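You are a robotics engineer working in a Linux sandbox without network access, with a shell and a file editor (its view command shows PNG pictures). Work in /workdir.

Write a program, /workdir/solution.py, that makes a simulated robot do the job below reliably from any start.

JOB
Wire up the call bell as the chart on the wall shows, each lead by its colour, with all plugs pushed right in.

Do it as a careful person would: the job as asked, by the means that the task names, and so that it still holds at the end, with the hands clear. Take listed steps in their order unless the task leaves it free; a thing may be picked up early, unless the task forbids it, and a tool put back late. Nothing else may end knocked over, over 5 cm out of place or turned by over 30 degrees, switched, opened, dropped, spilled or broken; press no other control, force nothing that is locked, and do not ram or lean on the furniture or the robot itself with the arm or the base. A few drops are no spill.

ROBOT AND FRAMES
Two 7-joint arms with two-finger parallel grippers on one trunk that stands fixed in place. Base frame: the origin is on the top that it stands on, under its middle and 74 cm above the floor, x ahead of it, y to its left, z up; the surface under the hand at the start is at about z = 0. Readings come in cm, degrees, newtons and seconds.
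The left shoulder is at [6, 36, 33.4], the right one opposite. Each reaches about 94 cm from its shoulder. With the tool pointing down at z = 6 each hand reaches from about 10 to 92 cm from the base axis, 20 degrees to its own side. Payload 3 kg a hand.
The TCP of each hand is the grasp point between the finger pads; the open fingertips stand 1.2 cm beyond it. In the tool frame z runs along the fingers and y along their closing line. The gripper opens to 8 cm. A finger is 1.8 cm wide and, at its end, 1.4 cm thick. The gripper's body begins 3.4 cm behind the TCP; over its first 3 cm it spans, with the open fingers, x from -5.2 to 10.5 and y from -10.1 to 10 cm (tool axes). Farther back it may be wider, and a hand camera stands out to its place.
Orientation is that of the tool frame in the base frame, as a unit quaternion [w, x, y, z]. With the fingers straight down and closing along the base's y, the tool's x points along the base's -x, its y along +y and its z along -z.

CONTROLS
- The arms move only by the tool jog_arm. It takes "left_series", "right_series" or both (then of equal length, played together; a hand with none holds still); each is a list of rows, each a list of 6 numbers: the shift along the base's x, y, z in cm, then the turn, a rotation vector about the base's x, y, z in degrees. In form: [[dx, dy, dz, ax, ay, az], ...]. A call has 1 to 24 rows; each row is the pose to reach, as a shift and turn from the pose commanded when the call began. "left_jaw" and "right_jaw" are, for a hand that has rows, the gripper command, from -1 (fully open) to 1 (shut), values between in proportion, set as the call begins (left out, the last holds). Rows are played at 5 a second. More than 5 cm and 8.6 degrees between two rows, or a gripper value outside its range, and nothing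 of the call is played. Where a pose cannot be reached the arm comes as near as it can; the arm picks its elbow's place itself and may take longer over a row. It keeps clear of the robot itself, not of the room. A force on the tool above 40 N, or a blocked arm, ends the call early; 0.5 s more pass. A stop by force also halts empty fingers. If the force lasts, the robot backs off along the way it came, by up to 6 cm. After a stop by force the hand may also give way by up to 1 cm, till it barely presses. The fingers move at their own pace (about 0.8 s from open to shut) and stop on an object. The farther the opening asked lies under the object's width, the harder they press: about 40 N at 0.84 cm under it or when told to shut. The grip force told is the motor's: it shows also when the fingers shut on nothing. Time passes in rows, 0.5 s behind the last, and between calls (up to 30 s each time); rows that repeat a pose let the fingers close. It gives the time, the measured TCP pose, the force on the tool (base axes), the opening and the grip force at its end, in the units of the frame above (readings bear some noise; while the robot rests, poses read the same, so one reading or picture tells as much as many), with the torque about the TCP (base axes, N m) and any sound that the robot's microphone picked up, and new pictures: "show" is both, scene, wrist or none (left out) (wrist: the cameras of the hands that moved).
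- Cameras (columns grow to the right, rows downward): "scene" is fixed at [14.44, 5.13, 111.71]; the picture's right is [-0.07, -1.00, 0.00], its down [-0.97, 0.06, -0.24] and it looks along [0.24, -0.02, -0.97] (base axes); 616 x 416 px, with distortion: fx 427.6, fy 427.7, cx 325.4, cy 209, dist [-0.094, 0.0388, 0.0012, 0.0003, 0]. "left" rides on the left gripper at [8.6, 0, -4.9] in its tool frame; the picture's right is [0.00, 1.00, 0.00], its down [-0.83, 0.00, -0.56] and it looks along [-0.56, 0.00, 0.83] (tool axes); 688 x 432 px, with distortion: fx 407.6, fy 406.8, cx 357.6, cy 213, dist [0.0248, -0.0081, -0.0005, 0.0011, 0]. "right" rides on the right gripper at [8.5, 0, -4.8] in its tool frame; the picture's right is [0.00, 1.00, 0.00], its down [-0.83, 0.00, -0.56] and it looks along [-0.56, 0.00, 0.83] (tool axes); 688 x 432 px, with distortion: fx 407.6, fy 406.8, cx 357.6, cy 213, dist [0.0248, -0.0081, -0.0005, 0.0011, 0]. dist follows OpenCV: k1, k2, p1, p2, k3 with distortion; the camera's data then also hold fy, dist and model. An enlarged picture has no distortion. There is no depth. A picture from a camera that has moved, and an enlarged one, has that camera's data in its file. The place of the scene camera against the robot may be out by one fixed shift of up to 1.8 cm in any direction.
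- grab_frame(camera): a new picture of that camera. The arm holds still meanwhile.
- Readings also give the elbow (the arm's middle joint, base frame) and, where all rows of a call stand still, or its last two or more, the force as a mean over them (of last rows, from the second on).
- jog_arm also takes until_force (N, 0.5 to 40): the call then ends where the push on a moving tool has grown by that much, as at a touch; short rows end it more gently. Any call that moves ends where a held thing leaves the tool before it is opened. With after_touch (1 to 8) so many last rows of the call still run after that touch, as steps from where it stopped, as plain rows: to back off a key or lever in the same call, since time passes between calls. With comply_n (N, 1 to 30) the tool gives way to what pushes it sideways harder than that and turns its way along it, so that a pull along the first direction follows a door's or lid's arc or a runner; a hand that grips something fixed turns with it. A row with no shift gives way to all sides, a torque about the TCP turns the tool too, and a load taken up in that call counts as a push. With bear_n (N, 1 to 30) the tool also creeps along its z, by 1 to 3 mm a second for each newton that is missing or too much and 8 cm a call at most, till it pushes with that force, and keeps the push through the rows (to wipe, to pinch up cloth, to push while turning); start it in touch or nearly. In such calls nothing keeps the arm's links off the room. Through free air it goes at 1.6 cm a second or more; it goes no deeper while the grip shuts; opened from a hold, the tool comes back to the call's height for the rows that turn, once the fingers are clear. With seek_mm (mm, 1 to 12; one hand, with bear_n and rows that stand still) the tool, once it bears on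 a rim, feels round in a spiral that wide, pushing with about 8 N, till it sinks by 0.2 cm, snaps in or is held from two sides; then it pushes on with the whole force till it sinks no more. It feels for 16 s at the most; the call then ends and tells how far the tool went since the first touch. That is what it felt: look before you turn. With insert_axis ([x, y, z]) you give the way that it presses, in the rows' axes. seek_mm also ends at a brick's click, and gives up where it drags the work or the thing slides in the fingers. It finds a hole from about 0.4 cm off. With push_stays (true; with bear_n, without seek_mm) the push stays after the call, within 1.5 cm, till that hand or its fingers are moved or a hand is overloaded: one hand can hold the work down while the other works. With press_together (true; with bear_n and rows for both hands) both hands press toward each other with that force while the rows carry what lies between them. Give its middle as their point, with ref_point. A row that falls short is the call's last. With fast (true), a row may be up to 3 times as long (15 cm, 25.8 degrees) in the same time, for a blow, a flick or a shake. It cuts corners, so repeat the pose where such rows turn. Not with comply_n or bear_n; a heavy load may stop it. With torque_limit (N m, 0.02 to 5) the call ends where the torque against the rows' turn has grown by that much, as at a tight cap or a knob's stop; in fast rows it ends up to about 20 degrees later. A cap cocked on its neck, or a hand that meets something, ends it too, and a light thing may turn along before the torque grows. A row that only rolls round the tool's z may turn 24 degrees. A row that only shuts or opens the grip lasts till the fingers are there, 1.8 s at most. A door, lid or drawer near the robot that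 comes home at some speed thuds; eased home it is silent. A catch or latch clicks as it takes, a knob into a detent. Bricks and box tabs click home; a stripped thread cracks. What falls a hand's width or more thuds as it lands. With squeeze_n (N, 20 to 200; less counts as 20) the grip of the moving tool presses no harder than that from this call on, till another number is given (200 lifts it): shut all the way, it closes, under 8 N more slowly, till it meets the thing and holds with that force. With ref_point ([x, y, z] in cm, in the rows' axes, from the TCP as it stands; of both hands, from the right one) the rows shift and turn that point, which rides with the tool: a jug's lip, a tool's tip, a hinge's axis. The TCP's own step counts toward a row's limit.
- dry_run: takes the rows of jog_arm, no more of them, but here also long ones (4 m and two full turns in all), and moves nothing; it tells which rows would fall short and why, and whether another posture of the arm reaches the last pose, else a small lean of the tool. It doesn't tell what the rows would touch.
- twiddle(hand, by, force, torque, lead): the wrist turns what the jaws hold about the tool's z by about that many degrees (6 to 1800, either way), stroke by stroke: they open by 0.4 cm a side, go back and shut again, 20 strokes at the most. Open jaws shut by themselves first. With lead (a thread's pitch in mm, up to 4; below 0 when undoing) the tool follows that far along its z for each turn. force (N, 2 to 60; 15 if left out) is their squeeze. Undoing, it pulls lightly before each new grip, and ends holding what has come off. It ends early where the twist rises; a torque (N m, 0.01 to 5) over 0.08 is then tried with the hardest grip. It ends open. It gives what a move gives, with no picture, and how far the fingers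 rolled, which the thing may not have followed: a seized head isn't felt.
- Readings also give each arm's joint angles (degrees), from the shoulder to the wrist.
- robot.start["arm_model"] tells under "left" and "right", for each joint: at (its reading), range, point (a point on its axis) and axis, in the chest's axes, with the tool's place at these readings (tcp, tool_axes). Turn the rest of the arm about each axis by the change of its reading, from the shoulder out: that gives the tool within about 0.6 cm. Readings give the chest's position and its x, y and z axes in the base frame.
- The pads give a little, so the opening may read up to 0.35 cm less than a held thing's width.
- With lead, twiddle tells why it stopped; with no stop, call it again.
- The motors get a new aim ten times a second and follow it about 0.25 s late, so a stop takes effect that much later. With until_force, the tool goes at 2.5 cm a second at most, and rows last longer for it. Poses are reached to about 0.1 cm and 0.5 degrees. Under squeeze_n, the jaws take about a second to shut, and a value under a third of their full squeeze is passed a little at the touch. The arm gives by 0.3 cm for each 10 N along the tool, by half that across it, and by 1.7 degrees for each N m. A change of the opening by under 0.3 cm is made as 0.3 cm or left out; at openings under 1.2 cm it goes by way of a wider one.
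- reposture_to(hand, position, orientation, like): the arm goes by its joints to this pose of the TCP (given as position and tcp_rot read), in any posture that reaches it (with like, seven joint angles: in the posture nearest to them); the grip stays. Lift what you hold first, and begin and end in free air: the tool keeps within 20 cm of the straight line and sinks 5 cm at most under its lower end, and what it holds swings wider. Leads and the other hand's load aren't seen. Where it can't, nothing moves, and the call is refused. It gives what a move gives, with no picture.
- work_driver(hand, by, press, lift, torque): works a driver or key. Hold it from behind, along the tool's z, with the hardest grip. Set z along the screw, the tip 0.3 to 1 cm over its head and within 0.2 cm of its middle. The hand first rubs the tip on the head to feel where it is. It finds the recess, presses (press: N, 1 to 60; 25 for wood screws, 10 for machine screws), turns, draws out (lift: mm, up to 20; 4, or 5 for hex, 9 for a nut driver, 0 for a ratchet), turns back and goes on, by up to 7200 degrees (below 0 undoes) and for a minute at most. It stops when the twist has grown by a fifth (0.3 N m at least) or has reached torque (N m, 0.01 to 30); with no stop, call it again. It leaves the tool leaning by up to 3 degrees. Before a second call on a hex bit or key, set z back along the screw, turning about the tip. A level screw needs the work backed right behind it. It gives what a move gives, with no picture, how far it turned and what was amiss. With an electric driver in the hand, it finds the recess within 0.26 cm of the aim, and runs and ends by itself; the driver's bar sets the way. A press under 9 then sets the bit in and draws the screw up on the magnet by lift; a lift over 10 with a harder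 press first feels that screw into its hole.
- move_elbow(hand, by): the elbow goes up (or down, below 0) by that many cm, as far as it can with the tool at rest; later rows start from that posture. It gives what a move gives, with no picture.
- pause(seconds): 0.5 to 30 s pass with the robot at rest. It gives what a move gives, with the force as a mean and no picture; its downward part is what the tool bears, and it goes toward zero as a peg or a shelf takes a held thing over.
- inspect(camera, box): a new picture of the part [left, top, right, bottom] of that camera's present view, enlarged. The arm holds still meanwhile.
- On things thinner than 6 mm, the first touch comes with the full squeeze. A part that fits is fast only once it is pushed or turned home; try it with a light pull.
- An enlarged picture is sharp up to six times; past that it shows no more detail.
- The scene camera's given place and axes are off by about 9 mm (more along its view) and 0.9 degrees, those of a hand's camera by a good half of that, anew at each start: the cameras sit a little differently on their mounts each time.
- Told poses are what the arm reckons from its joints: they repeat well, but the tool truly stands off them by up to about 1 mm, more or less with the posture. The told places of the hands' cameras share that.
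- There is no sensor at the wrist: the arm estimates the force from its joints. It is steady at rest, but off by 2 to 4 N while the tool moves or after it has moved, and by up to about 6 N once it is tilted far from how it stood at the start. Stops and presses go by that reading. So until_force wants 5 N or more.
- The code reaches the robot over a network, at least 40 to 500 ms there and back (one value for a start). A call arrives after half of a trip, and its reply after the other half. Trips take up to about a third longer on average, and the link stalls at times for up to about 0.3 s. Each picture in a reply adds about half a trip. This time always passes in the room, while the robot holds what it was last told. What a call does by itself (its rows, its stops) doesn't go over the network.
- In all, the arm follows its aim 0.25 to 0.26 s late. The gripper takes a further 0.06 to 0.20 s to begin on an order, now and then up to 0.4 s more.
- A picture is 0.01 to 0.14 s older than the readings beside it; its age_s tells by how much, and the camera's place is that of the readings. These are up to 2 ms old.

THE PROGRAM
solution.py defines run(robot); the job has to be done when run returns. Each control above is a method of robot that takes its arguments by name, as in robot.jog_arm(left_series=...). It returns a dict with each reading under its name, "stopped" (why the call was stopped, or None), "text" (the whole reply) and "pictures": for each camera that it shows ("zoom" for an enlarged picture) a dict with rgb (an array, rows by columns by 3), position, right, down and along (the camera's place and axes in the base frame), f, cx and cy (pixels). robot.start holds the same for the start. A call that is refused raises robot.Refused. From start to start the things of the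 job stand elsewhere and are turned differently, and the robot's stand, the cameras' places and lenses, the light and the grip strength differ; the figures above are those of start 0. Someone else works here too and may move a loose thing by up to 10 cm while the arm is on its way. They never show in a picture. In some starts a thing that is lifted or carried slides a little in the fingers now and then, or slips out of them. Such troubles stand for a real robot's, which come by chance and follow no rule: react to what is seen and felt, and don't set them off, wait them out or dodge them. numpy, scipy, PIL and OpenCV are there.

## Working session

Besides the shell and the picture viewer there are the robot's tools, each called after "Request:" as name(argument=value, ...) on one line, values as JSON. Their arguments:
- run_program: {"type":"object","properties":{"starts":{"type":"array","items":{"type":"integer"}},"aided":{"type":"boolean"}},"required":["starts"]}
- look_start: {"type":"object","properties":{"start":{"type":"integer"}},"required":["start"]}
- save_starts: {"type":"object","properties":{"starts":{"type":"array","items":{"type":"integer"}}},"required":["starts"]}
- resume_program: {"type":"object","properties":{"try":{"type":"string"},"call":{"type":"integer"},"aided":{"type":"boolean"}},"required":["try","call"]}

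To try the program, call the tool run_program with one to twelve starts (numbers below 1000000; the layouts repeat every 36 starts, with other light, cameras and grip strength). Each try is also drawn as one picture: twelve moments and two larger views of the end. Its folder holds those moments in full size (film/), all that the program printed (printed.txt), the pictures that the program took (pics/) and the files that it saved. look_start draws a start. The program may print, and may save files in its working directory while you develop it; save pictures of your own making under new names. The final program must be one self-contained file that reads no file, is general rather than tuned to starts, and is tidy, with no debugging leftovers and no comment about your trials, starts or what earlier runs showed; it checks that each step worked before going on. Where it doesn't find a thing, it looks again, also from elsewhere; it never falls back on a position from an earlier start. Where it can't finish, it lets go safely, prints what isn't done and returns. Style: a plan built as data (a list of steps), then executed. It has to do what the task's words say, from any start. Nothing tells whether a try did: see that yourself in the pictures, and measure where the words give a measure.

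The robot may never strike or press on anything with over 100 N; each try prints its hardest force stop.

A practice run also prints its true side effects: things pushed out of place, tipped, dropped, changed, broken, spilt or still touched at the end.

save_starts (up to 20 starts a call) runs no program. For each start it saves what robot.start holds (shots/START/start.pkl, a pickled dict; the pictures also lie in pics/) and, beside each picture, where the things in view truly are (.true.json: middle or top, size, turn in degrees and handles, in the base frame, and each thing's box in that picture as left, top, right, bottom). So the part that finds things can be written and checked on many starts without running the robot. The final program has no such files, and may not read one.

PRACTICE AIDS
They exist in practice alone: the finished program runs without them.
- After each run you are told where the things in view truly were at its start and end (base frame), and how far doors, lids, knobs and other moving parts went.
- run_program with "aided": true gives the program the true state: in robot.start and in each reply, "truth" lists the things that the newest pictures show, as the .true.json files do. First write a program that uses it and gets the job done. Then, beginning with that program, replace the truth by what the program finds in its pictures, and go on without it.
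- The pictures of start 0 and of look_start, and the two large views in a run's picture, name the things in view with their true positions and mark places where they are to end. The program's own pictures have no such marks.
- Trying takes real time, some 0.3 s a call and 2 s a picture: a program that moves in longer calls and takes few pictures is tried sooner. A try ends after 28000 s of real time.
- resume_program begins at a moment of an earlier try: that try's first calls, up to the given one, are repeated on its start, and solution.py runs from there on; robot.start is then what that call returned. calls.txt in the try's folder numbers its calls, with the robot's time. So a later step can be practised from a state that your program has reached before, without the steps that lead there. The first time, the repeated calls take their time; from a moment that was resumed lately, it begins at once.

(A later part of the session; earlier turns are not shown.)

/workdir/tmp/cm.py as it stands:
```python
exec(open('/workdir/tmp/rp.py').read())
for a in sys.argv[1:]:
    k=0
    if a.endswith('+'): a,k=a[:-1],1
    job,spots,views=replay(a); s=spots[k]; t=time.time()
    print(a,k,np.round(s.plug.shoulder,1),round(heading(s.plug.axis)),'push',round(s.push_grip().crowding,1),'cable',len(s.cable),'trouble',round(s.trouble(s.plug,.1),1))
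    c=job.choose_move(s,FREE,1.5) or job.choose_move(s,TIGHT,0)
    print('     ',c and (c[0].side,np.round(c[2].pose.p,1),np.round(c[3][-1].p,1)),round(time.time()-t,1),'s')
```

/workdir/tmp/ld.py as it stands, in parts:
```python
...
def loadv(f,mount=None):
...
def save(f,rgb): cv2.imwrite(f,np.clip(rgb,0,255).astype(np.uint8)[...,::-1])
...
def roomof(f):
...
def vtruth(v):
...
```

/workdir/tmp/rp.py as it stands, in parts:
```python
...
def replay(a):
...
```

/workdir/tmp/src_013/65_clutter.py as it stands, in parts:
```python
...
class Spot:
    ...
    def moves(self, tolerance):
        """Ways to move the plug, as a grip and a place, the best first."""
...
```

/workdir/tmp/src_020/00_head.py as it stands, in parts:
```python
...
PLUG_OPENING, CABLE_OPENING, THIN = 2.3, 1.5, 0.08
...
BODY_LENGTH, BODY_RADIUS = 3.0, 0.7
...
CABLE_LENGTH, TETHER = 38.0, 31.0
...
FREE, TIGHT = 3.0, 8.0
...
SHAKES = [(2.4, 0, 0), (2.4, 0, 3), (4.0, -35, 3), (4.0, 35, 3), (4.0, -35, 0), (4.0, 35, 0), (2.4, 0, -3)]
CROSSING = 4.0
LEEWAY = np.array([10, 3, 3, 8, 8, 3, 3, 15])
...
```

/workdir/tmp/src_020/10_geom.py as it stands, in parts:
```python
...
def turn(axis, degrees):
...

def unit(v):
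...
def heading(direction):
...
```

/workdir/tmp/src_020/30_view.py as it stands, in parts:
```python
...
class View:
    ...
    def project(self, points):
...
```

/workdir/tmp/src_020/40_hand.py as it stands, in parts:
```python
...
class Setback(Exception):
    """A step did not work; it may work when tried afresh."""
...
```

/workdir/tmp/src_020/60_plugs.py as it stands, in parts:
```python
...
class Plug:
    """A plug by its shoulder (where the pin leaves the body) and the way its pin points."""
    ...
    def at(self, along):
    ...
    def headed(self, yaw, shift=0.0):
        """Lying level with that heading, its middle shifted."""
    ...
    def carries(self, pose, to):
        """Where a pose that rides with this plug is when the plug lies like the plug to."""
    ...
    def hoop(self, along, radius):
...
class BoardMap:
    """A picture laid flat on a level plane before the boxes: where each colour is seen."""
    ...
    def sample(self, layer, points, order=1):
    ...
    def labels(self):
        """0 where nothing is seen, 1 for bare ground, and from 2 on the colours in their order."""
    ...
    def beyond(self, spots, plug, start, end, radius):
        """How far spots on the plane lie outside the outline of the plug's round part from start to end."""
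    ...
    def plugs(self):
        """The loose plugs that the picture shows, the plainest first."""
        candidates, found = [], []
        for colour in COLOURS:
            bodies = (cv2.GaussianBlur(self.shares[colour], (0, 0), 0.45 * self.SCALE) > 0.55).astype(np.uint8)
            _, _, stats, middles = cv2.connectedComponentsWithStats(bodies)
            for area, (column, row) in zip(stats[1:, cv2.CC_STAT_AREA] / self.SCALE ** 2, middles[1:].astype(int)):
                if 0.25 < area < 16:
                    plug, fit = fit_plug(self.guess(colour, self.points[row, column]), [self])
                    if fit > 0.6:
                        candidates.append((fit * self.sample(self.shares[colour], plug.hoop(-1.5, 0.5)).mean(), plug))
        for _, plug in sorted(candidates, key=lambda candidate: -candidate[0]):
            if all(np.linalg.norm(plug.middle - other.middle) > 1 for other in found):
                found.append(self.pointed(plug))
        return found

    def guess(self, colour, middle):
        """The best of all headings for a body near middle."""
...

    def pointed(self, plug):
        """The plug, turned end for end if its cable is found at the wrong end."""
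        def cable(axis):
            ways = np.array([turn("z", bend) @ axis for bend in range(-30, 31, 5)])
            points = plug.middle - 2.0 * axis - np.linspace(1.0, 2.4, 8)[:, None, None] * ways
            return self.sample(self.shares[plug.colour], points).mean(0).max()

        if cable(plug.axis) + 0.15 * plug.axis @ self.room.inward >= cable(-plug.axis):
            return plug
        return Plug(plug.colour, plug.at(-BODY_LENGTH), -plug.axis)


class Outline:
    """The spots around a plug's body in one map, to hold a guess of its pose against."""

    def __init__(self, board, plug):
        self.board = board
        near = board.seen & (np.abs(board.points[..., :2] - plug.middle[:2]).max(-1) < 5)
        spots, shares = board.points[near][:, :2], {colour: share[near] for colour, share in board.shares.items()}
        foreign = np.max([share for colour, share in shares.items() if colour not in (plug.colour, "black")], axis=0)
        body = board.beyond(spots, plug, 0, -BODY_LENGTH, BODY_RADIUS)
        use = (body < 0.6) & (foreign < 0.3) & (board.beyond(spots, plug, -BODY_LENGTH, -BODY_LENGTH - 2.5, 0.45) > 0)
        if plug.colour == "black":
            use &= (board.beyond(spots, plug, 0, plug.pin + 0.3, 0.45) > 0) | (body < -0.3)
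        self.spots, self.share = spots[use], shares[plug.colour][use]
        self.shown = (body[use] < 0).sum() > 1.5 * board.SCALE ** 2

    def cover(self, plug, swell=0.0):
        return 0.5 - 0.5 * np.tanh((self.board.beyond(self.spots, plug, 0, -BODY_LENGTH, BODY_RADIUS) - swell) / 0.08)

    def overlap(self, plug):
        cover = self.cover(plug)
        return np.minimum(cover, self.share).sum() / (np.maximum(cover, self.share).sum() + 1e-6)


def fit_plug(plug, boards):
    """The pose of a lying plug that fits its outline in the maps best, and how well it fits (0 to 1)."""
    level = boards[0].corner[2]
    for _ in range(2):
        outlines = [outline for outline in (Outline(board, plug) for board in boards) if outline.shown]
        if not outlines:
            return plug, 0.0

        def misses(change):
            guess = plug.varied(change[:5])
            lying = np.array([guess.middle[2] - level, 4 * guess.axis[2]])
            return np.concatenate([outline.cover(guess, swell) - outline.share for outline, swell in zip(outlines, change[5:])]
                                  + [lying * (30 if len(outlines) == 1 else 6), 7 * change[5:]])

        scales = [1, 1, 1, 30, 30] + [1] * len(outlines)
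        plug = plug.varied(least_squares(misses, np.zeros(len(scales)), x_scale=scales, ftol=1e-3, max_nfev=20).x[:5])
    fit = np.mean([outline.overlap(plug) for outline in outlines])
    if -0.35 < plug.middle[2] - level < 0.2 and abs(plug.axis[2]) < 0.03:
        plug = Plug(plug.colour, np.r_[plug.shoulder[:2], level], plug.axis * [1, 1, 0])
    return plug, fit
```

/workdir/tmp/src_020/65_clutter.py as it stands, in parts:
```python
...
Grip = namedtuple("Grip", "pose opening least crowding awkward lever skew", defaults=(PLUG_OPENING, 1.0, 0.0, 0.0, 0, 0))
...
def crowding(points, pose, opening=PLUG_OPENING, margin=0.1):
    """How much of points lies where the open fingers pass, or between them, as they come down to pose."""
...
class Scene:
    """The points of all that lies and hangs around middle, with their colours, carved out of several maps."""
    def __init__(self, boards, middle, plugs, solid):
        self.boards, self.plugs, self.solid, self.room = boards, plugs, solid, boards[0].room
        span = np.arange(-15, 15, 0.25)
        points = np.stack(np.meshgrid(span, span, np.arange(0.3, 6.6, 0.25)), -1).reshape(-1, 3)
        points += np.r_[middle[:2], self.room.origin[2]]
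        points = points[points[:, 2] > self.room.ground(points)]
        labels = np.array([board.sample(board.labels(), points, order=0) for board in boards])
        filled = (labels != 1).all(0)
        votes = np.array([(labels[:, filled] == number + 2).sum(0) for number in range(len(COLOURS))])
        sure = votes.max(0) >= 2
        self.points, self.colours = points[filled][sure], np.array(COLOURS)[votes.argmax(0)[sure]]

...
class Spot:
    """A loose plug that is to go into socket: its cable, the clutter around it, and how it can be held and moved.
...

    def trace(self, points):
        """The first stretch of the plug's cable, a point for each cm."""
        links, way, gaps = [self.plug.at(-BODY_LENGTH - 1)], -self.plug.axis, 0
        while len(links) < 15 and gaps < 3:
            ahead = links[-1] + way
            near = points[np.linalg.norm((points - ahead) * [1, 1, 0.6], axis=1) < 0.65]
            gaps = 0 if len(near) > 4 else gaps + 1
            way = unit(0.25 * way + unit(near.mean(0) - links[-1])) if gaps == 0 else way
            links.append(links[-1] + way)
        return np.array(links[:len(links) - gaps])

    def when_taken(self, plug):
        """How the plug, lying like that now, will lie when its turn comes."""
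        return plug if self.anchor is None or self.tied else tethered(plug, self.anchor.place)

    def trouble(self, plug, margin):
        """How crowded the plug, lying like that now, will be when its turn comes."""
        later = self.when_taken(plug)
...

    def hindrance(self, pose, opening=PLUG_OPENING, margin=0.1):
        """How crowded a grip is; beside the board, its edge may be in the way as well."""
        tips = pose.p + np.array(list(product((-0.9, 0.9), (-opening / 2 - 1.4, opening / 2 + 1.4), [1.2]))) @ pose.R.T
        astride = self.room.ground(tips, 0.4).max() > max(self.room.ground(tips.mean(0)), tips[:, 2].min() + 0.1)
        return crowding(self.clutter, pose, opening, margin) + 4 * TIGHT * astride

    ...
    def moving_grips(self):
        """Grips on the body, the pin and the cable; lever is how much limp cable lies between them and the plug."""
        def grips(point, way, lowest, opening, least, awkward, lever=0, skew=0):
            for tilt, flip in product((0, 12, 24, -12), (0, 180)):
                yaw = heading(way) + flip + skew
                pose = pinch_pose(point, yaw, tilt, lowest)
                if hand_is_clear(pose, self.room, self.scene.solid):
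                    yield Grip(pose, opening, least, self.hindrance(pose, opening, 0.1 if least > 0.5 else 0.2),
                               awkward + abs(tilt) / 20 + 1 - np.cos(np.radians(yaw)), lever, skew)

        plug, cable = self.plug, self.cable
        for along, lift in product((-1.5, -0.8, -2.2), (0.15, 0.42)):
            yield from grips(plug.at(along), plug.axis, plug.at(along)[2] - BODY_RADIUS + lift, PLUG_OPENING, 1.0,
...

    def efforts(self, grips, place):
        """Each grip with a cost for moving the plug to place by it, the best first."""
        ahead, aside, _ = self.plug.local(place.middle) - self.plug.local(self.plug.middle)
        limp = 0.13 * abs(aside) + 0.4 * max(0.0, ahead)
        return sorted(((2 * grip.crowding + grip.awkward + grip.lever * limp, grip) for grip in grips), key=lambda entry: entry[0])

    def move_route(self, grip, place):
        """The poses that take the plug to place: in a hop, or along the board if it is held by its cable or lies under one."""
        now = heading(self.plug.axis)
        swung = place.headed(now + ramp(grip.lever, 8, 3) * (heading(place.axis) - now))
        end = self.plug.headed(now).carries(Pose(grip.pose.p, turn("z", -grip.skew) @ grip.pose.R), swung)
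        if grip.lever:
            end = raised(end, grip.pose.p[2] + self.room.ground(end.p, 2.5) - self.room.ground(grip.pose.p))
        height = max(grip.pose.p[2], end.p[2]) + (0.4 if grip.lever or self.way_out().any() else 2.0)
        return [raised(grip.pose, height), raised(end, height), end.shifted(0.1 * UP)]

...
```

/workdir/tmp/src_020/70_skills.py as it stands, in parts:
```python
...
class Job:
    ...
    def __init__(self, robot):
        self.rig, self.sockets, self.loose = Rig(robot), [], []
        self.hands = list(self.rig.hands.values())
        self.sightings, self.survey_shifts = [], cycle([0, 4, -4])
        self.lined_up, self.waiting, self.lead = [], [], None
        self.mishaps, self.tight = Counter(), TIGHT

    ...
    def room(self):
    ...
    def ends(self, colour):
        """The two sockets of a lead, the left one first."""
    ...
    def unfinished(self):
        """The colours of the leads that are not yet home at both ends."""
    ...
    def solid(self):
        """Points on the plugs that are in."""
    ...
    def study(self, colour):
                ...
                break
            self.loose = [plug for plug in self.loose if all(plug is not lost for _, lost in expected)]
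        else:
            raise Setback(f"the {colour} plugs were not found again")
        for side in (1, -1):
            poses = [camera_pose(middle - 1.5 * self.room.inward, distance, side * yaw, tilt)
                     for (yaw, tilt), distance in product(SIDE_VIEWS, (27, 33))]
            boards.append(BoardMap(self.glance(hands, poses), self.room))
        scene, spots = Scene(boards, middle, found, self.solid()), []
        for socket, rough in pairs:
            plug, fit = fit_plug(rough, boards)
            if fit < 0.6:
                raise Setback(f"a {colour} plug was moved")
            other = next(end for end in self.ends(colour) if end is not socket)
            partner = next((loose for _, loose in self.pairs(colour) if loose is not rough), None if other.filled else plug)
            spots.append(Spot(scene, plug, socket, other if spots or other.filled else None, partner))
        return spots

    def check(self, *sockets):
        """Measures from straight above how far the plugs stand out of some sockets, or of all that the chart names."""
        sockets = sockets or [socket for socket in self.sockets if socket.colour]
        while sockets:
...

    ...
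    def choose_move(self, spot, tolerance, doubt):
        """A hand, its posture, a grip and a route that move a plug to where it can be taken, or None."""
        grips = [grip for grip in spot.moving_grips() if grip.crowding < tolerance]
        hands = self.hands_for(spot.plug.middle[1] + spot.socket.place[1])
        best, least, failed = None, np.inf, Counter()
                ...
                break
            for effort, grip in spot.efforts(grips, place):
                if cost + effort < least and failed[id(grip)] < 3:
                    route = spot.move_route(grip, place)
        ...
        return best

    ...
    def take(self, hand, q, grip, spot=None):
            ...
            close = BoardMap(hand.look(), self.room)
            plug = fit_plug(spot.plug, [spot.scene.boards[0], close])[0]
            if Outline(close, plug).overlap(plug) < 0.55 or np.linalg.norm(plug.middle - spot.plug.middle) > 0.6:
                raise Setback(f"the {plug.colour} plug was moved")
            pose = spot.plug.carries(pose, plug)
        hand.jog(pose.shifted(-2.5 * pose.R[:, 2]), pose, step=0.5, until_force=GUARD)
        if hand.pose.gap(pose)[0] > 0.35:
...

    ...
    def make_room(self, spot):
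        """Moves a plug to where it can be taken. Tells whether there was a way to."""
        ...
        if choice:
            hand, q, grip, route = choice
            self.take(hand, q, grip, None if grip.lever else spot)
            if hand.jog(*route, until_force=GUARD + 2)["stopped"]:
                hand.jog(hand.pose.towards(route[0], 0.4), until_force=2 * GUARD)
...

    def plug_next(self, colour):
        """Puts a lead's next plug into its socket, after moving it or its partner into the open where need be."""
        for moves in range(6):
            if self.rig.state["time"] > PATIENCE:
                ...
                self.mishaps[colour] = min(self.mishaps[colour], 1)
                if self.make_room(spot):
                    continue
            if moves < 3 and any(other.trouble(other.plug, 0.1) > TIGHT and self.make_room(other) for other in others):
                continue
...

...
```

View /workdir/tmp/m.png

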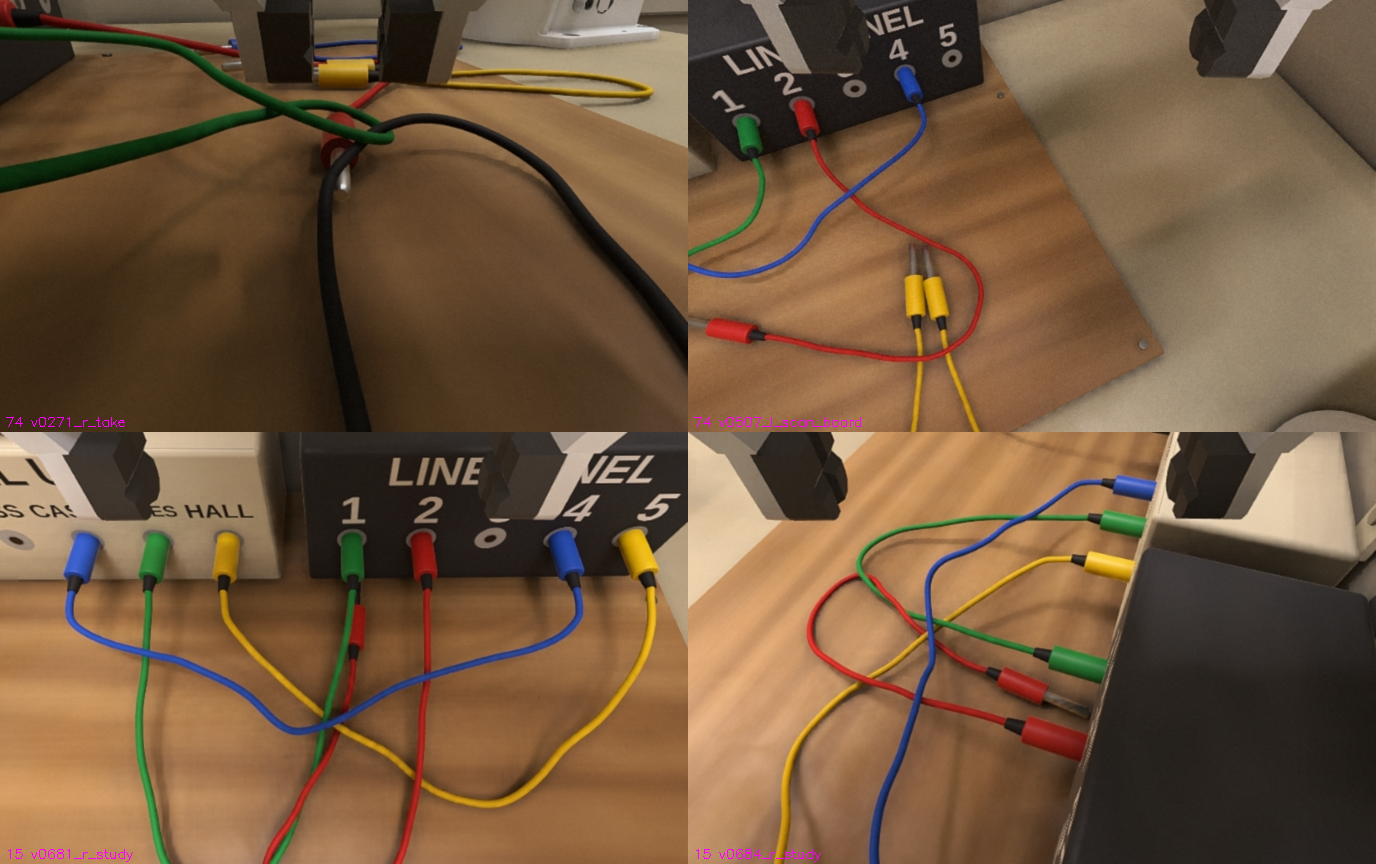

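```bash
cd /workdir && cat tmp/cv.py; python tmp/cv.py 020_start75:389 020_start75:362 020_start15:687 020_start15:865; ls -t tmp/*.png | head -2
```

```text
exec(open('/workdir/tmp/rp.py').read())
COL={'black':(0,0,0),'red':(255,0,0),'green':(0,160,0),'blue':(0,0,255),'yellow':(220,200,0)}
for a in sys.argv[1:2]:
    k=0
    if a.endswith('+'): a,k=a[:-1],1
    job,spots,views=replay(a); s=spots[k]; m=s.plug.middle; S=14
    top=np.full((432,432,3),255,np.uint8); side=top.copy()
    P=lambda p:(int(216-(p[1]-m[1])*S),int(216-(p[0]-m[0])*S)); Q=lambda p:(P(p)[0],int(400-p[2]*S*3))
    cl={tuple(p) for p in s.clutter}
    for p,c in zip(s.scene.points,s.scene.colours):
        col=COL[c] if tuple(p) in cl else (255,170,255)
        if p[2]<3.5: cv2.circle(top,P(p),1,col,-1)
        if abs(p[0]-m[0])<3: cv2.circle(side,Q(p),1,col,-1)
    for p in s.cable: cv2.circle(top,P(p),3,(0,200,200),-1); cv2.circle(side,Q(p),3,(0,200,200),-1)
    row2=np.hstack([cv2.resize(v.rgb,(458,288)) for v in views]); row1=np.hstack([top,side]); row1=np.pad(row1,((0,0),(0,row2.shape[1]-row1.shape[1]),(0,0)))
    save('tmp/m.png',np.vstack([row1,row2]))
tmp/m.png
tmp/m2.png
```

View /workdir/tmp/m.png

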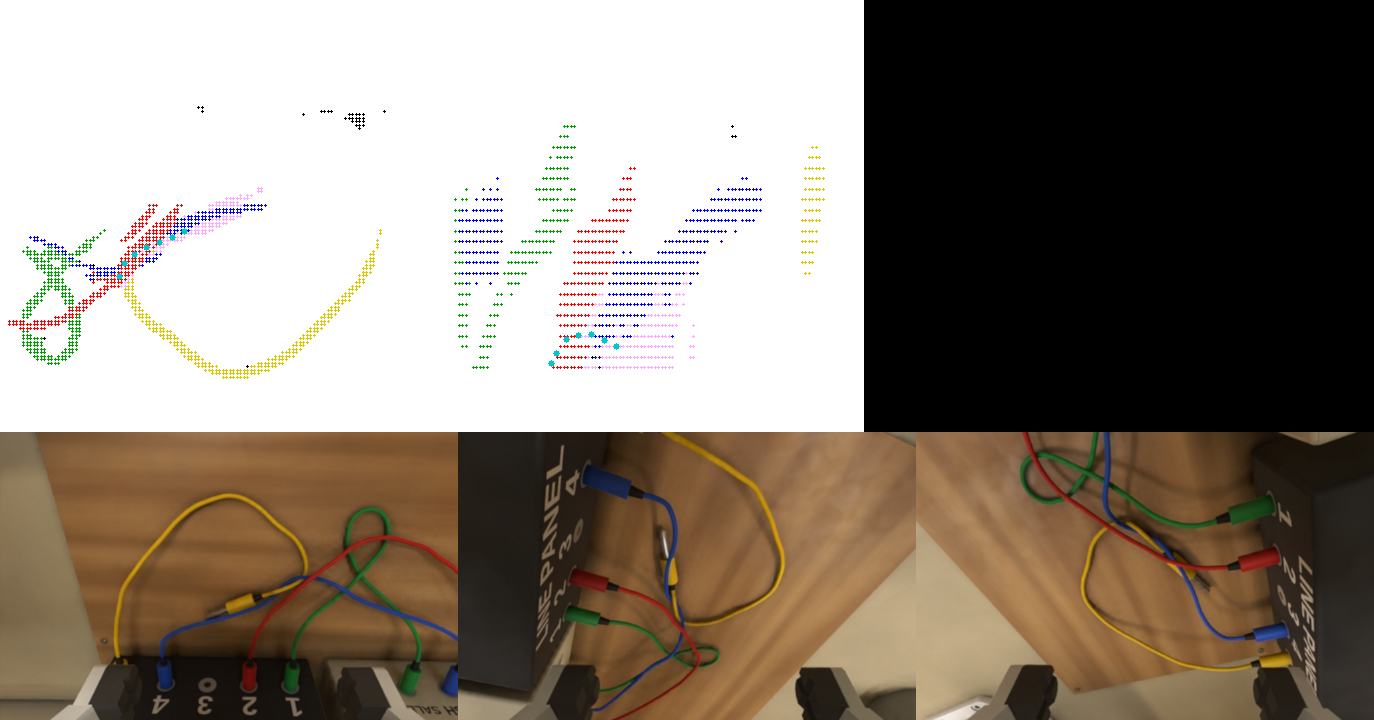

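```bash
cd /workdir && python - <<'EOF'
import re
def sub(f,a,b,n=1):
    s=open(f).read(); assert s.count(a)>=1,(f,a); assert n!=1 or s.count(a)==1,(f,a,s.count(a)); open(f,'w').write(s.replace(a,b))
P='src/60_plugs.py'
sub(P,'''            for area, (column, row) in zip(stats[1:, cv2.CC_STAT_AREA] / self.SCALE ** 2, middles[1:].astype(int)):
                if 0.25 < area < 16:
                    plug, fit = fit_plug(self.guess(colour, self.points[row, column]), [self])
                    if fit > 0.6:
''','''            for area, (column, row) in zip(stats[1:, cv2.CC_STAT_AREA] / self.SCALE ** 2, middles[1:].astype(int)):
                fits = [fit_plug(self.guess(colour, self.points[row, column]), [self])] if 0.25 < area < 16 else []
                if 5.5 < area < 16:
                    fits += self.twins(colour, self.points[row, column])
                for plug, fit in fits:
                    if fit > 0.6:
''')
sub(P,'''    def pointed(self, plug):
''','''    def twins(self, colour, middle):
        """Two plugs that touch side by side around middle, each with how well it fits."""
        along, across = np.meshgrid(np.arange(-7.0, 1.3, 0.4), [-0.4, 0.0, 0.4])
        weights = np.select([along > 0, along > -BODY_LENGTH, along > -4.4], [-1.0, 1.0, -0.5], 0.5)

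        def score(plug):
            return (self.sample(self.shares[colour], plug.at(along) + across[..., None] * plug.side) * weights).sum()

        centred = Plug(colour, middle + BODY_LENGTH / 2 * self.room.inward, self.room.inward)
        pairs = [[centred.headed(yaw, flank * turn("z", yaw) @ [stagger, BODY_RADIUS, 0]) for flank in (1, -1)]
                 for yaw, stagger in product(range(0, 360, 10), np.arange(-1.2, 1.3, 0.4))]
        pair = max(pairs, key=lambda pair: sum(map(score, pair)))
        for _ in range(2):
            fits = [fit_plug(plug, [self], pair) for plug in pair]
            pair = [plug for plug, _ in fits]
        return fits if min(fit for _, fit in fits) > 0.7 else []

    def lacks(self, plug):
        """Whether bare ground is seen where the plug's body should be."""
        body = np.vstack([plug.hoop(along, 0.3) for along in np.linspace(0.3 - BODY_LENGTH, -0.3, 5)])
        return (self.sample(self.labels(), body, order=0) == 1).mean() > 0.25

    def pointed(self, plug):
''')
sub(P,'''    """The spots around a plug's body in one map, to hold a guess of its pose against."""

    def __init__(self, board, plug):''','''    """The spots around a plug's body in one map, save those on other plugs, to hold a guess of its pose against."""

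    def __init__(self, board, plug, others=()):''')
sub(P,'''        self.spots, self.share = spots[use], shares[plug.colour][use]
''','''        for other in others:
            if other.colour in (plug.colour, "black") and 1 < np.linalg.norm(other.middle - plug.middle) < 5:
                use &= board.beyond(spots, other, 0, -BODY_LENGTH, BODY_RADIUS) > 0.15
        self.spots, self.share = spots[use], shares[plug.colour][use]
''')
sub(P,'def fit_plug(plug, boards):','def fit_plug(plug, boards, others=()):')
sub(P,'(Outline(board, plug) for board in boards)','(Outline(board, plug, others) for board in boards)')

C='src/65_clutter.py'
s=open(C).read()
a=s.index('    def trace(self, points):'); b=s.index('    def when_taken')
s=s[:a]+'''    def trace(self, points):
        """The first stretch of the plug's cable, a point for each cm; where it is hidden or bends sharply, the search widens."""
        links, way, squash = [self.plug.at(-BODY_LENGTH - 1)], -self.plug.axis, np.array([1, 1, 0.6])
        while len(links) < TRACED:
            behind = np.vstack([self.plug.at(np.arange(-BODY_LENGTH, 0.0))] + links[:-1])
            fresh = points[cdist(points[:, :2], behind[:, :2]).min(1) > 1.1]
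            for leap in (1, 2, 3):
                near = fresh[np.linalg.norm((fresh - links[-1] - leap * way) * squash, axis=1) < 0.65 * leap ** 1.3]
                if len(near) > 4:
                    break
            else:
                break
            way = unit(0.25 / leap * way + unit(near.mean(0) - links[-1]))
            links += list(links[-1] + np.outer(np.arange(1, leap + 1), way))
        return np.array(links)

'''+s[b:]
open(C,'w').write(s)
sub(C,'''    def hindrance(self, pose, opening=PLUG_OPENING, margin=0.1):
        """How crowded a grip is; beside the board, its edge may be in the way as well."""
''','''    def hindrance(self, pose, opening=PLUG_OPENING, margin=0.1):
        """How crowded a grip is; beside the board, its edge may be in the way as well."""
''')
sub(C,'''                    yield Grip(pose, opening, least, self.hindrance(pose, opening, 0.1 if least > 0.5 else 0.2),
                               awkward + abs(tilt) / 20 + 1 - np.cos(np.radians(yaw)), lever, skew)

        plug, cable = self.plug, self.cable
''','''                    crowded = self.hindrance(pose, opening, 0.1 if least > 0.5 else 0.2)
                    crowded += 4 * crowding(body, pose, opening) if lever else 0.0
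                    yield Grip(pose, opening, least, crowded, awkward + abs(tilt) / 20 + 1 - np.cos(np.radians(yaw)), lever, skew)

        plug, cable = self.plug, self.cable
        body = np.vstack([plug.hoop(along, BODY_RADIUS) for along in np.linspace(-BODY_LENGTH, 0, 7)])
''')
s=open(C).read()
a=s.index('    def efforts(self'); b=s.index('    def move_route')
s=s[:a]+'''    def effort(self, grip, place):
        """A cost for moving the plug to place by grip: a cable only pulls well, and must not be drawn taut."""
        cost = 2 * grip.crowding + grip.awkward
        if grip.lever:
            shift, pull = (place.middle - self.plug.middle)[:2], unit((self.cable[grip.lever] - self.plug.middle)[:2])
            cost += grip.lever * (0.13 * np.linalg.norm(shift - (shift @ pull) * pull) + 0.4 * max(0.0, -shift @ pull))
            if self.tied:
                span = np.linalg.norm(self.cable[grip.lever, :2] + shift - (self.anchor.place - 4 * self.room.inward)[:2])
                cost += 4 * max(0.0, span + grip.lever - TETHER - 2)
        return cost

'''+s[b:]
open(C,'w').write(s)

K='src/70_skills.py'
sub(K,'self.mishaps, self.tight = Counter(), TIGHT','self.mishaps, self.moves, self.tight = Counter(), [], TIGHT')
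s=open(K).read()
a=s.index('        scene, spots = Scene(boards'); b=s.index('    def check(self')
s=s[:a]+'''        scene = Scene(boards, middle, found, self.solid())
        return [self.spot(scene, plug) for _, plug in pairs]

    def spot(self, scene, rough):
        """Measures a loose plug in all the maps of a scene."""
        plug, fit = fit_plug(rough, scene.boards, scene.plugs)
        if fit < 0.6 and any(board.lacks(rough) for board in scene.boards):
            raise Setback(f"a {rough.colour} plug was moved")
        sockets, plugs = zip(*self.pairs(rough.colour))
        socket = sockets[plugs.index(rough)]
        other = next(end for end in self.ends(rough.colour) if end is not socket)
        partner = next((loose for loose in plugs if loose is not rough), None if other.filled else rough)
        return Spot(scene, plug if fit >= 0.6 else rough, socket, other if other.filled or plugs.index(rough) else None, partner)

    def neighbours(self, spot):
        """The spots of other leads' loose plugs that lie right beside a spot's."""
        for colour in set(self.unfinished()) - {spot.plug.colour}:
            for _, plug in self.pairs(colour):
                if plug in spot.scene.plugs and np.linalg.norm(plug.middle - spot.plug.middle) < 4:
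                    yield self.spot(spot.scene, plug)

'''+s[b:]
open(K,'w').write(s)
sub(K,'''        grips = [grip for grip in spot.moving_grips() if grip.crowding < tolerance]
''','''        vain = [held for lay, held in self.moves if np.linalg.norm(lay - spot.plug.middle) < 2.5]
        grips = [grip._replace(crowding=grip.crowding + VAIN * sum(np.linalg.norm(held - grip.pose.p) < 2 for held in vain))
                 for grip in spot.moving_grips()]
        grips = [grip for grip in grips if grip.crowding < tolerance]
''')
sub(K,'''            for effort, grip in spot.efforts(grips, place):
''','''            for effort, grip in sorted(((spot.effort(grip, place), grip) for grip in grips), key=lambda entry: entry[0]):
''')
sub(K,'''            plug = fit_plug(spot.plug, [spot.scene.boards[0], close])[0]
            if Outline(close, plug).overlap(plug) < 0.55 or np.linalg.norm(plug.middle - spot.plug.middle) > 0.6:
                raise Setback(f"the {plug.colour} plug was moved")
            pose = spot.plug.carries(pose, plug)
''','''            plug = fit_plug(spot.plug, [spot.scene.boards[0], close], spot.scene.plugs)[0]
            if Outline(close, plug, spot.scene.plugs).overlap(plug) > 0.55 and np.linalg.norm(plug.middle - spot.plug.middle) < 0.6:
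                pose = spot.plug.carries(pose, plug)
            elif close.lacks(spot.plug):
                raise Setback(f"the {plug.colour} plug was moved")
''')
sub(K,'''            hand, q, grip, route = choice
''','''            hand, q, grip, route = choice
            self.moves.append((spot.plug.middle, grip.pose.p))
''')
sub(K,'''        for moves in range(6):''','''        for moves in range(MOVES):''')
sub(K,'''                if self.make_room(spot):
                    continue
''','''                if moves % 2 and any(map(self.make_room, self.neighbours(spot))) or self.make_room(spot):
                    continue
''')
H='src/00_head.py'
sub(H,'CROSSING = 4.0','CROSSING, VAIN, TRACED, MOVES = 10.0, 6.0, 20, 9')
EOF
./mk.sh; cat tmp/ld.py | head -30
cat > tmp/dt2.py <<'EOF'
exec(open('/workdir/tmp/rp.py').read())
colour=sys.argv[1]
for f in sys.argv[2:]:
    v=loadv(f); b=BoardMap(v,roomof(f)); t=time.time()
    print(os.path.basename(f),'truth',[(np.round(s,1).tolist(),round(heading(a))) for c,s,a,t in vtruth(v) if c==colour and s[0]<49])
    print('      ',[(np.round(p.shoulder,1).tolist(),round(heading(p.axis))) for p in b.plugs() if p.colour==colour],round(time.time()-t,1))
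EOF
python tmp/dt2.py yellow runs/020_start74/v048[5-9]* runs/020_start74/v049* runs/020_start74/v05[01]* runs/020_start74/v0180* runs/020_start74/v0261*
```

```text
1673 solution.py
import sys,glob,pickle,json,os,time
exec(''.join(open(f).read() for f in sorted(glob.glob('/workdir/src/*.py'))))
def loadv(f,mount=None):
    d=pickle.load(open(f,'rb')); d['rgb']=cv2.imdecode(d['png'],1)
    v=View(d,d['mount'] if mount is None else mount); v.side=d['side']; v.state=d['state']; v.file=f; return v
def save(f,rgb): cv2.imwrite(f,np.clip(rgb,0,255).astype(np.uint8)[...,::-1])
np.set_printoptions(precision=2,suppress=True,linewidth=200)
def truth(n):
    out=[]
    for c in ('scene','left','right'):
        for t in json.load(open(f'/workdir/shots/{n%36}/pics/000_{c}.true.json'))['things']:
            if 'plug' in t['name'] and not any(np.allclose(t['centre'],o[3]) for o in out):
                a=np.array([np.cos(np.radians(t['yaw']+90)),np.sin(np.radians(t['yaw']+90)),0]); L=t['size'][2]
                out.append((t['name'].split()[0],np.array(t['centre'])+a*(4-L/2),a,t['centre']))
    return out
def roomof(f):
    d=pickle.load(open(f,'rb')); return Room(d['room'][0],d['room'][1],0)
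def vtruth(v):
    out=[]
    for t in v.state.get('truth',[]):
        if 'plug' in t['name']:
            a=turn('z',t['yaw']+90)[:,0]; out.append((t['name'].split()[0],np.array(t['centre'])+a*(4-t['size'][2]/2),a,t['tilt']))
    return out
def err(p,T):
    c,s,a,tilt=min(T,key=lambda t:np.linalg.norm(t[1]-p.shoulder)+100*(t[0]!=p.colour)); d=p.shoulder-s
    return np.array([d@a,d@np.cross(UP,a),d[2],(heading(p.axis)-heading(a)+180)%360-180,np.degrees(p.axis[2]),tilt-90])
v0485_l_scan_board.pkl truth [([33.5, -15.3, 1.3], -15), ([32.7, -16.6, 1.3], -7)]
       [([33.5, -15.4, 1.3], -14), ([32.7, -16.5, 1.3], -6)] 1.2
v0490_r_scan_board.pkl truth [([33.5, -15.3, 1.3], -15), ([32.7, -16.6, 1.3], -7)]
       [] 0.8
v0495_l_scan_board.pkl truth [([33.5, -15.3, 1.3], -15), ([32.7, -16.6, 1.3], -7)]
       [([33.5, -15.4, 1.3], -14), ([32.7, -16.5, 1.3], -7)] 1.2
v0498_l_scan_board.pkl truth [([33.5, -15.3, 1.3], -15), ([32.7, -16.6, 1.3], -7)]
       [([32.8, -16.6, 1.3], -8), ([33.6, -15.4, 1.3], -17)] 1.0
v0502_r_scan_board.pkl truth [([33.5, -15.3, 1.3], -15), ([32.7, -16.6, 1.3], -7)]
       [] 0.2
v0507_l_scan_board.pkl truth [([33.5, -15.3, 1.3], -15), ([32.7, -16.6, 1.3], -7)]
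       [([33.5, -15.4, 1.3], -14), ([32.7, -16.6, 1.3], -7)] 0.7
v0512_r_scan_board.pkl truth [([33.5, -15.3, 1.3], -15), ([32.7, -16.6, 1.3], -7)]
       [] 0.4
v0517_l_scan_board.pkl truth [([33.5, -15.3, 1.3], -15), ([32.7, -16.6, 1.3], -7)]
       [([33.5, -15.3, 1.3], -14), ([32.7, -16.5, 1.3], -7)] 0.7
v0180_l_study.pkl truth [([32.2, -13.8, 1.3], -16), ([32.8, -15.3, 1.3], -4)]
       [([32.2, -13.9, 1.3], -16), ([32.8, -15.2, 1.3], -4)] 1.2
v0261_r_study.pkl truth [([33.5, -15.4, 1.3], -13), ([32.7, -16.7, 1.3], -7)]
       [([32.7, -16.6, 1.3], -7), ([33.5, -15.4, 1.3], -13)] 1.2
```

```bash
cd /workdir && cat > tmp/tr.py <<'EOF'
exec(open('/workdir/tmp/rp.py').read())
from multiprocessing import Pool
def one(a):
    k=0
    if a.endswith('+'): a,k=a[:-1],1
    job,spots,views=replay(a); s=spots[k]; v=views[0]; im=np.ascontiguousarray(v.rgb.clip(0,255).astype(np.uint8))
    for p in v.project(s.cable): cv2.circle(im,tuple(int(x) for x in p),3,(255,255,255),-1)
    im=cv2.resize(im[::-1,::-1],(340,214),interpolation=cv2.INTER_AREA)
    cv2.putText(im,f'{a[9:]} {s.plug.colour} {len(s.cable)} z{s.cable[:,2].min():.1f}-{s.cable[:,2].max():.1f}',(3,208),0,0.42,(255,0,255),1); return im
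with Pool(4) as p: ims=p.map(one,sys.argv[1:])
while len(ims)%4: ims.append(np.zeros_like(ims[0]))
save('tmp/m.png',np.vstack([np.hstack(ims[i:i+4]) for i in range(0,len(ims),4)]))
EOF
nproc; python tmp/tr.py 020_start75:{344,362,362+,389,423} 020_start15:{229,288,336,372,649,687,794,865} 020_start74:{165+,213,249,267,357,619,641,698} 017_start39:625 020_start75:238 020_start75:238+
```

```text
2
```

View /workdir/tmp/m.png

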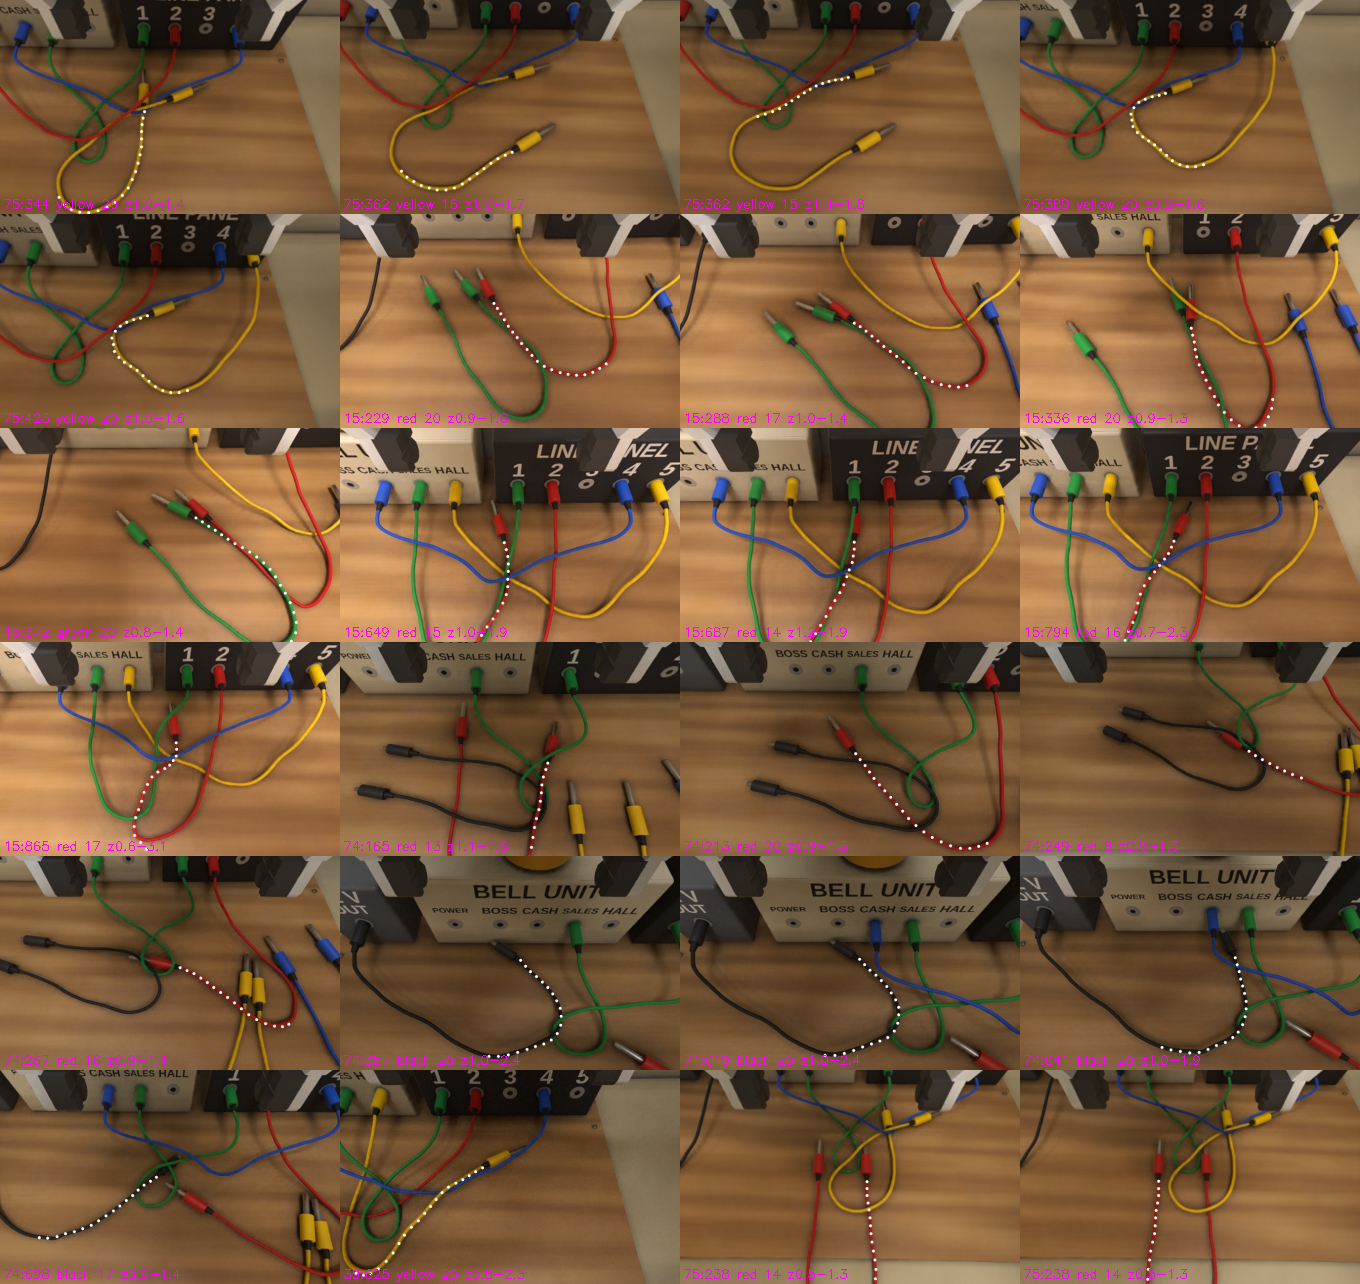

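```bash
cd /workdir && python - <<'EOF'
def sub(f,a,b):
    s=open(f).read(); assert s.count(a)==1,(f,a,s.count(a)); open(f,'w').write(s.replace(a,b))
sub('src/65_clutter.py','''        span = np.arange(-15, 15, 0.25)
        points = np.stack(np.meshgrid(span, span, np.arange(0.3, 6.6, 0.25)), -1).reshape(-1, 3)
        points += np.r_[middle[:2], self.room.origin[2]]
''','''        points = np.mgrid[-22:14:0.25, -17:17:0.25, 0.3:6.6:0.25].reshape(3, -1).T + np.r_[middle[:2], self.room.origin[2]]
''')
EOF
python tmp/cm.py 020_start75:{362+,389} 020_start15:{229,288,372,649,687,794,865} 020_start74:{267,357,619} 017_start39:625 2>&1 | cut -c1-190
```

```text
020_start75:362 1 [ 41.3 -14.7   1.5] -70 push 108.1 cable 21 trouble 147.6
   moving lever 16 skew 0 crowd 0.0 awk 6.5 snag 0.4 [ 41.3 -14.7   1.5] -> [ 38.9 -21.8   1.3] -43 trouble 0.0 cost 93.0
      ('left', array([32.4,  2.9,  1.8]), array([29.4, -4.6,  1.9])) 25.8 s
020_start75:389 0 [ 43.1 -14.3   1.3] -64 push 85.6 cable 20 trouble 85.6
   moving lever 10 skew 0 crowd 0.0 awk 5.4 snag 0.0 [ 43.1 -14.3   1.3] -> [ 39.  -15.5   1.3] -45 trouble 0.0 cost 12.1
      ('left', array([34.7, -8.2,  2. ]), array([30.2, -9.7,  2.1])) 6.1 s
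020_start15:229 0 [40.9  5.5  1.4] 23 push 46.5 cable 20 trouble 50.9
   moving lever 5 skew 0 crowd 1.1 awk 4.3 snag 0.4 [40.9  5.5  1.4] -> [40.7  2.8  1.3] 35 trouble 0.0 cost 11.4
      ('left', array([32.6,  1.3,  2.1]), array([33.1, -2.5,  2.2])) 9.2 s
020_start15:288 0 [38.5  1.7  1.3] 47 push 54.2 cable 18 trouble 54.2
   moving lever 3 skew 0 crowd 0.1 awk 3.8 snag 4.6 [38.5  1.7  1.3] -> [44.9 -6.4  1.3] 21 trouble 0.0 cost 17.4
      ('left', array([33.7, -3.8,  2.1]), array([38.2, -9.2,  2.2])) 18.1 s
020_start15:372 0 [39.2  3.9  1.3] 58 push 188.1 cable 20 trouble 190.4
   moving lever 16 skew -28 crowd 0.2 awk 8.9 snag 0.5 [39.2  3.9  1.3] -> [35.3  1.6  1.3] 20 trouble 0.0 cost 17.5
      ('left', array([25.4, -9.1,  2. ]), array([ 20.9, -10.6,   2.1])) 3.6 s
020_start15:649 0 [47.9 -4.9  1.3] 13 push 19.9 cable 18 trouble 19.9
   moving NONE 0
   moving lever 10 skew 28 crowd 4.0 awk 7.0 snag 8.0 [47.9 -4.9  1.3] -> [36.7  2.1  1.3] 60 trouble 0.0 cost 57.6
      ('right', array([34.7, -4.4,  2. ]), array([24.2,  1.6,  2.1])) 9.5 s
020_start15:687 0 [47.4 -7.9  1.3] -6 push 12.4 cable 22 trouble 12.4
   moving lever 9 skew 0 crowd 0.1 awk 4.8 snag 8.0 [47.4 -7.9  1.3] -> [39.6  0.7  1.3] 39 trouble 17.8 cost 58.2
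      ('right', array([35.3, -4.6,  2. ]), array([27.8,  2.9,  2.1])) 9.8 s
020_start15:794 0 [46.6 -9.1  1.3] -21 push 23.3 cable 22 trouble 23.7
   moving lever 17 skew -68 crowd 1.9 awk 11.4 snag 0.0 [46.6 -9.1  1.3] -> [ 42.  -10.9   1.3] 29 trouble 15.7 cost 100.8
      ('right', array([28.7, -4.9,  1.8]), array([24.2, -7.9,  1.9])) 26.9 s
020_start15:865 0 [44.8 -5.6  1.3] 4 push 44.6 cable 17 trouble 45.0
   moving lever 14 skew 0 crowd 0.3 awk 6.3 snag 0.0 [44.8 -5.6  1.3] -> [ 40.  -15.7   1.3] -37 trouble 3.5 cost 94.5
      ('left', array([29.1, -0.8,  2. ]), array([24.6, -9.8,  2.1])) 36.8 s
020_start74:267 0 [35.3 -3.   1.3] 77 push 86.4 cable 19 trouble 87.1
   moving lever 0 skew 0 crowd 2.0 awk 4.8 snag 1.1 [35.3 -3.   1.3] -> [33.6  4.5  1.3] 83 trouble 0.0 cost 15.0
      ('right', array([35.9, -0.5,  2.2]), array([33.9,  7. ,  2.3])) 14.6 s
020_start74:357 0 [50.  14.5  1.3] 52 push 0.0 cable 20 trouble 0.0
   moving lever 2 skew -52 crowd 0.0 awk 6.9 snag 0.0 [50.  14.5  1.3] -> [44.5 12.8  1.3] -19 trouble 0.0 cost 10.5
      ('right', array([45.7, 10.1,  2.1]), array([38.9, 15.5,  2.2])) 1.7 s
020_start74:619 0 [49.9 14.4  1.3] 53 push 85.0 cable 20 trouble 86.2
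   moving lever 13 skew 0 crowd 0.6 awk 7.9 snag 0.0 [49.9 14.4  1.3] -> [44.4 17.2  1.3] -19 trouble 0.0 cost 32.6
      ('left', array([37.2,  9.6,  2.4]), array([31.2, 14.1,  2.5])) 6.2 s
017_start39:625 0 [ 43.1 -16.3   1.3] -59 push 40.9 cable 20 trouble 43.1
   moving lever 9 skew 0 crowd 0.1 awk 6.3 snag 0.9 [ 43.1 -16.3   1.3] -> [ 34.8 -15.    1.3] -92 trouble 0.0 cost 16.5
      ('left', array([34.7, -6.7,  2.5]), array([27.2, -5.2,  2.6])) 30.9 s
```

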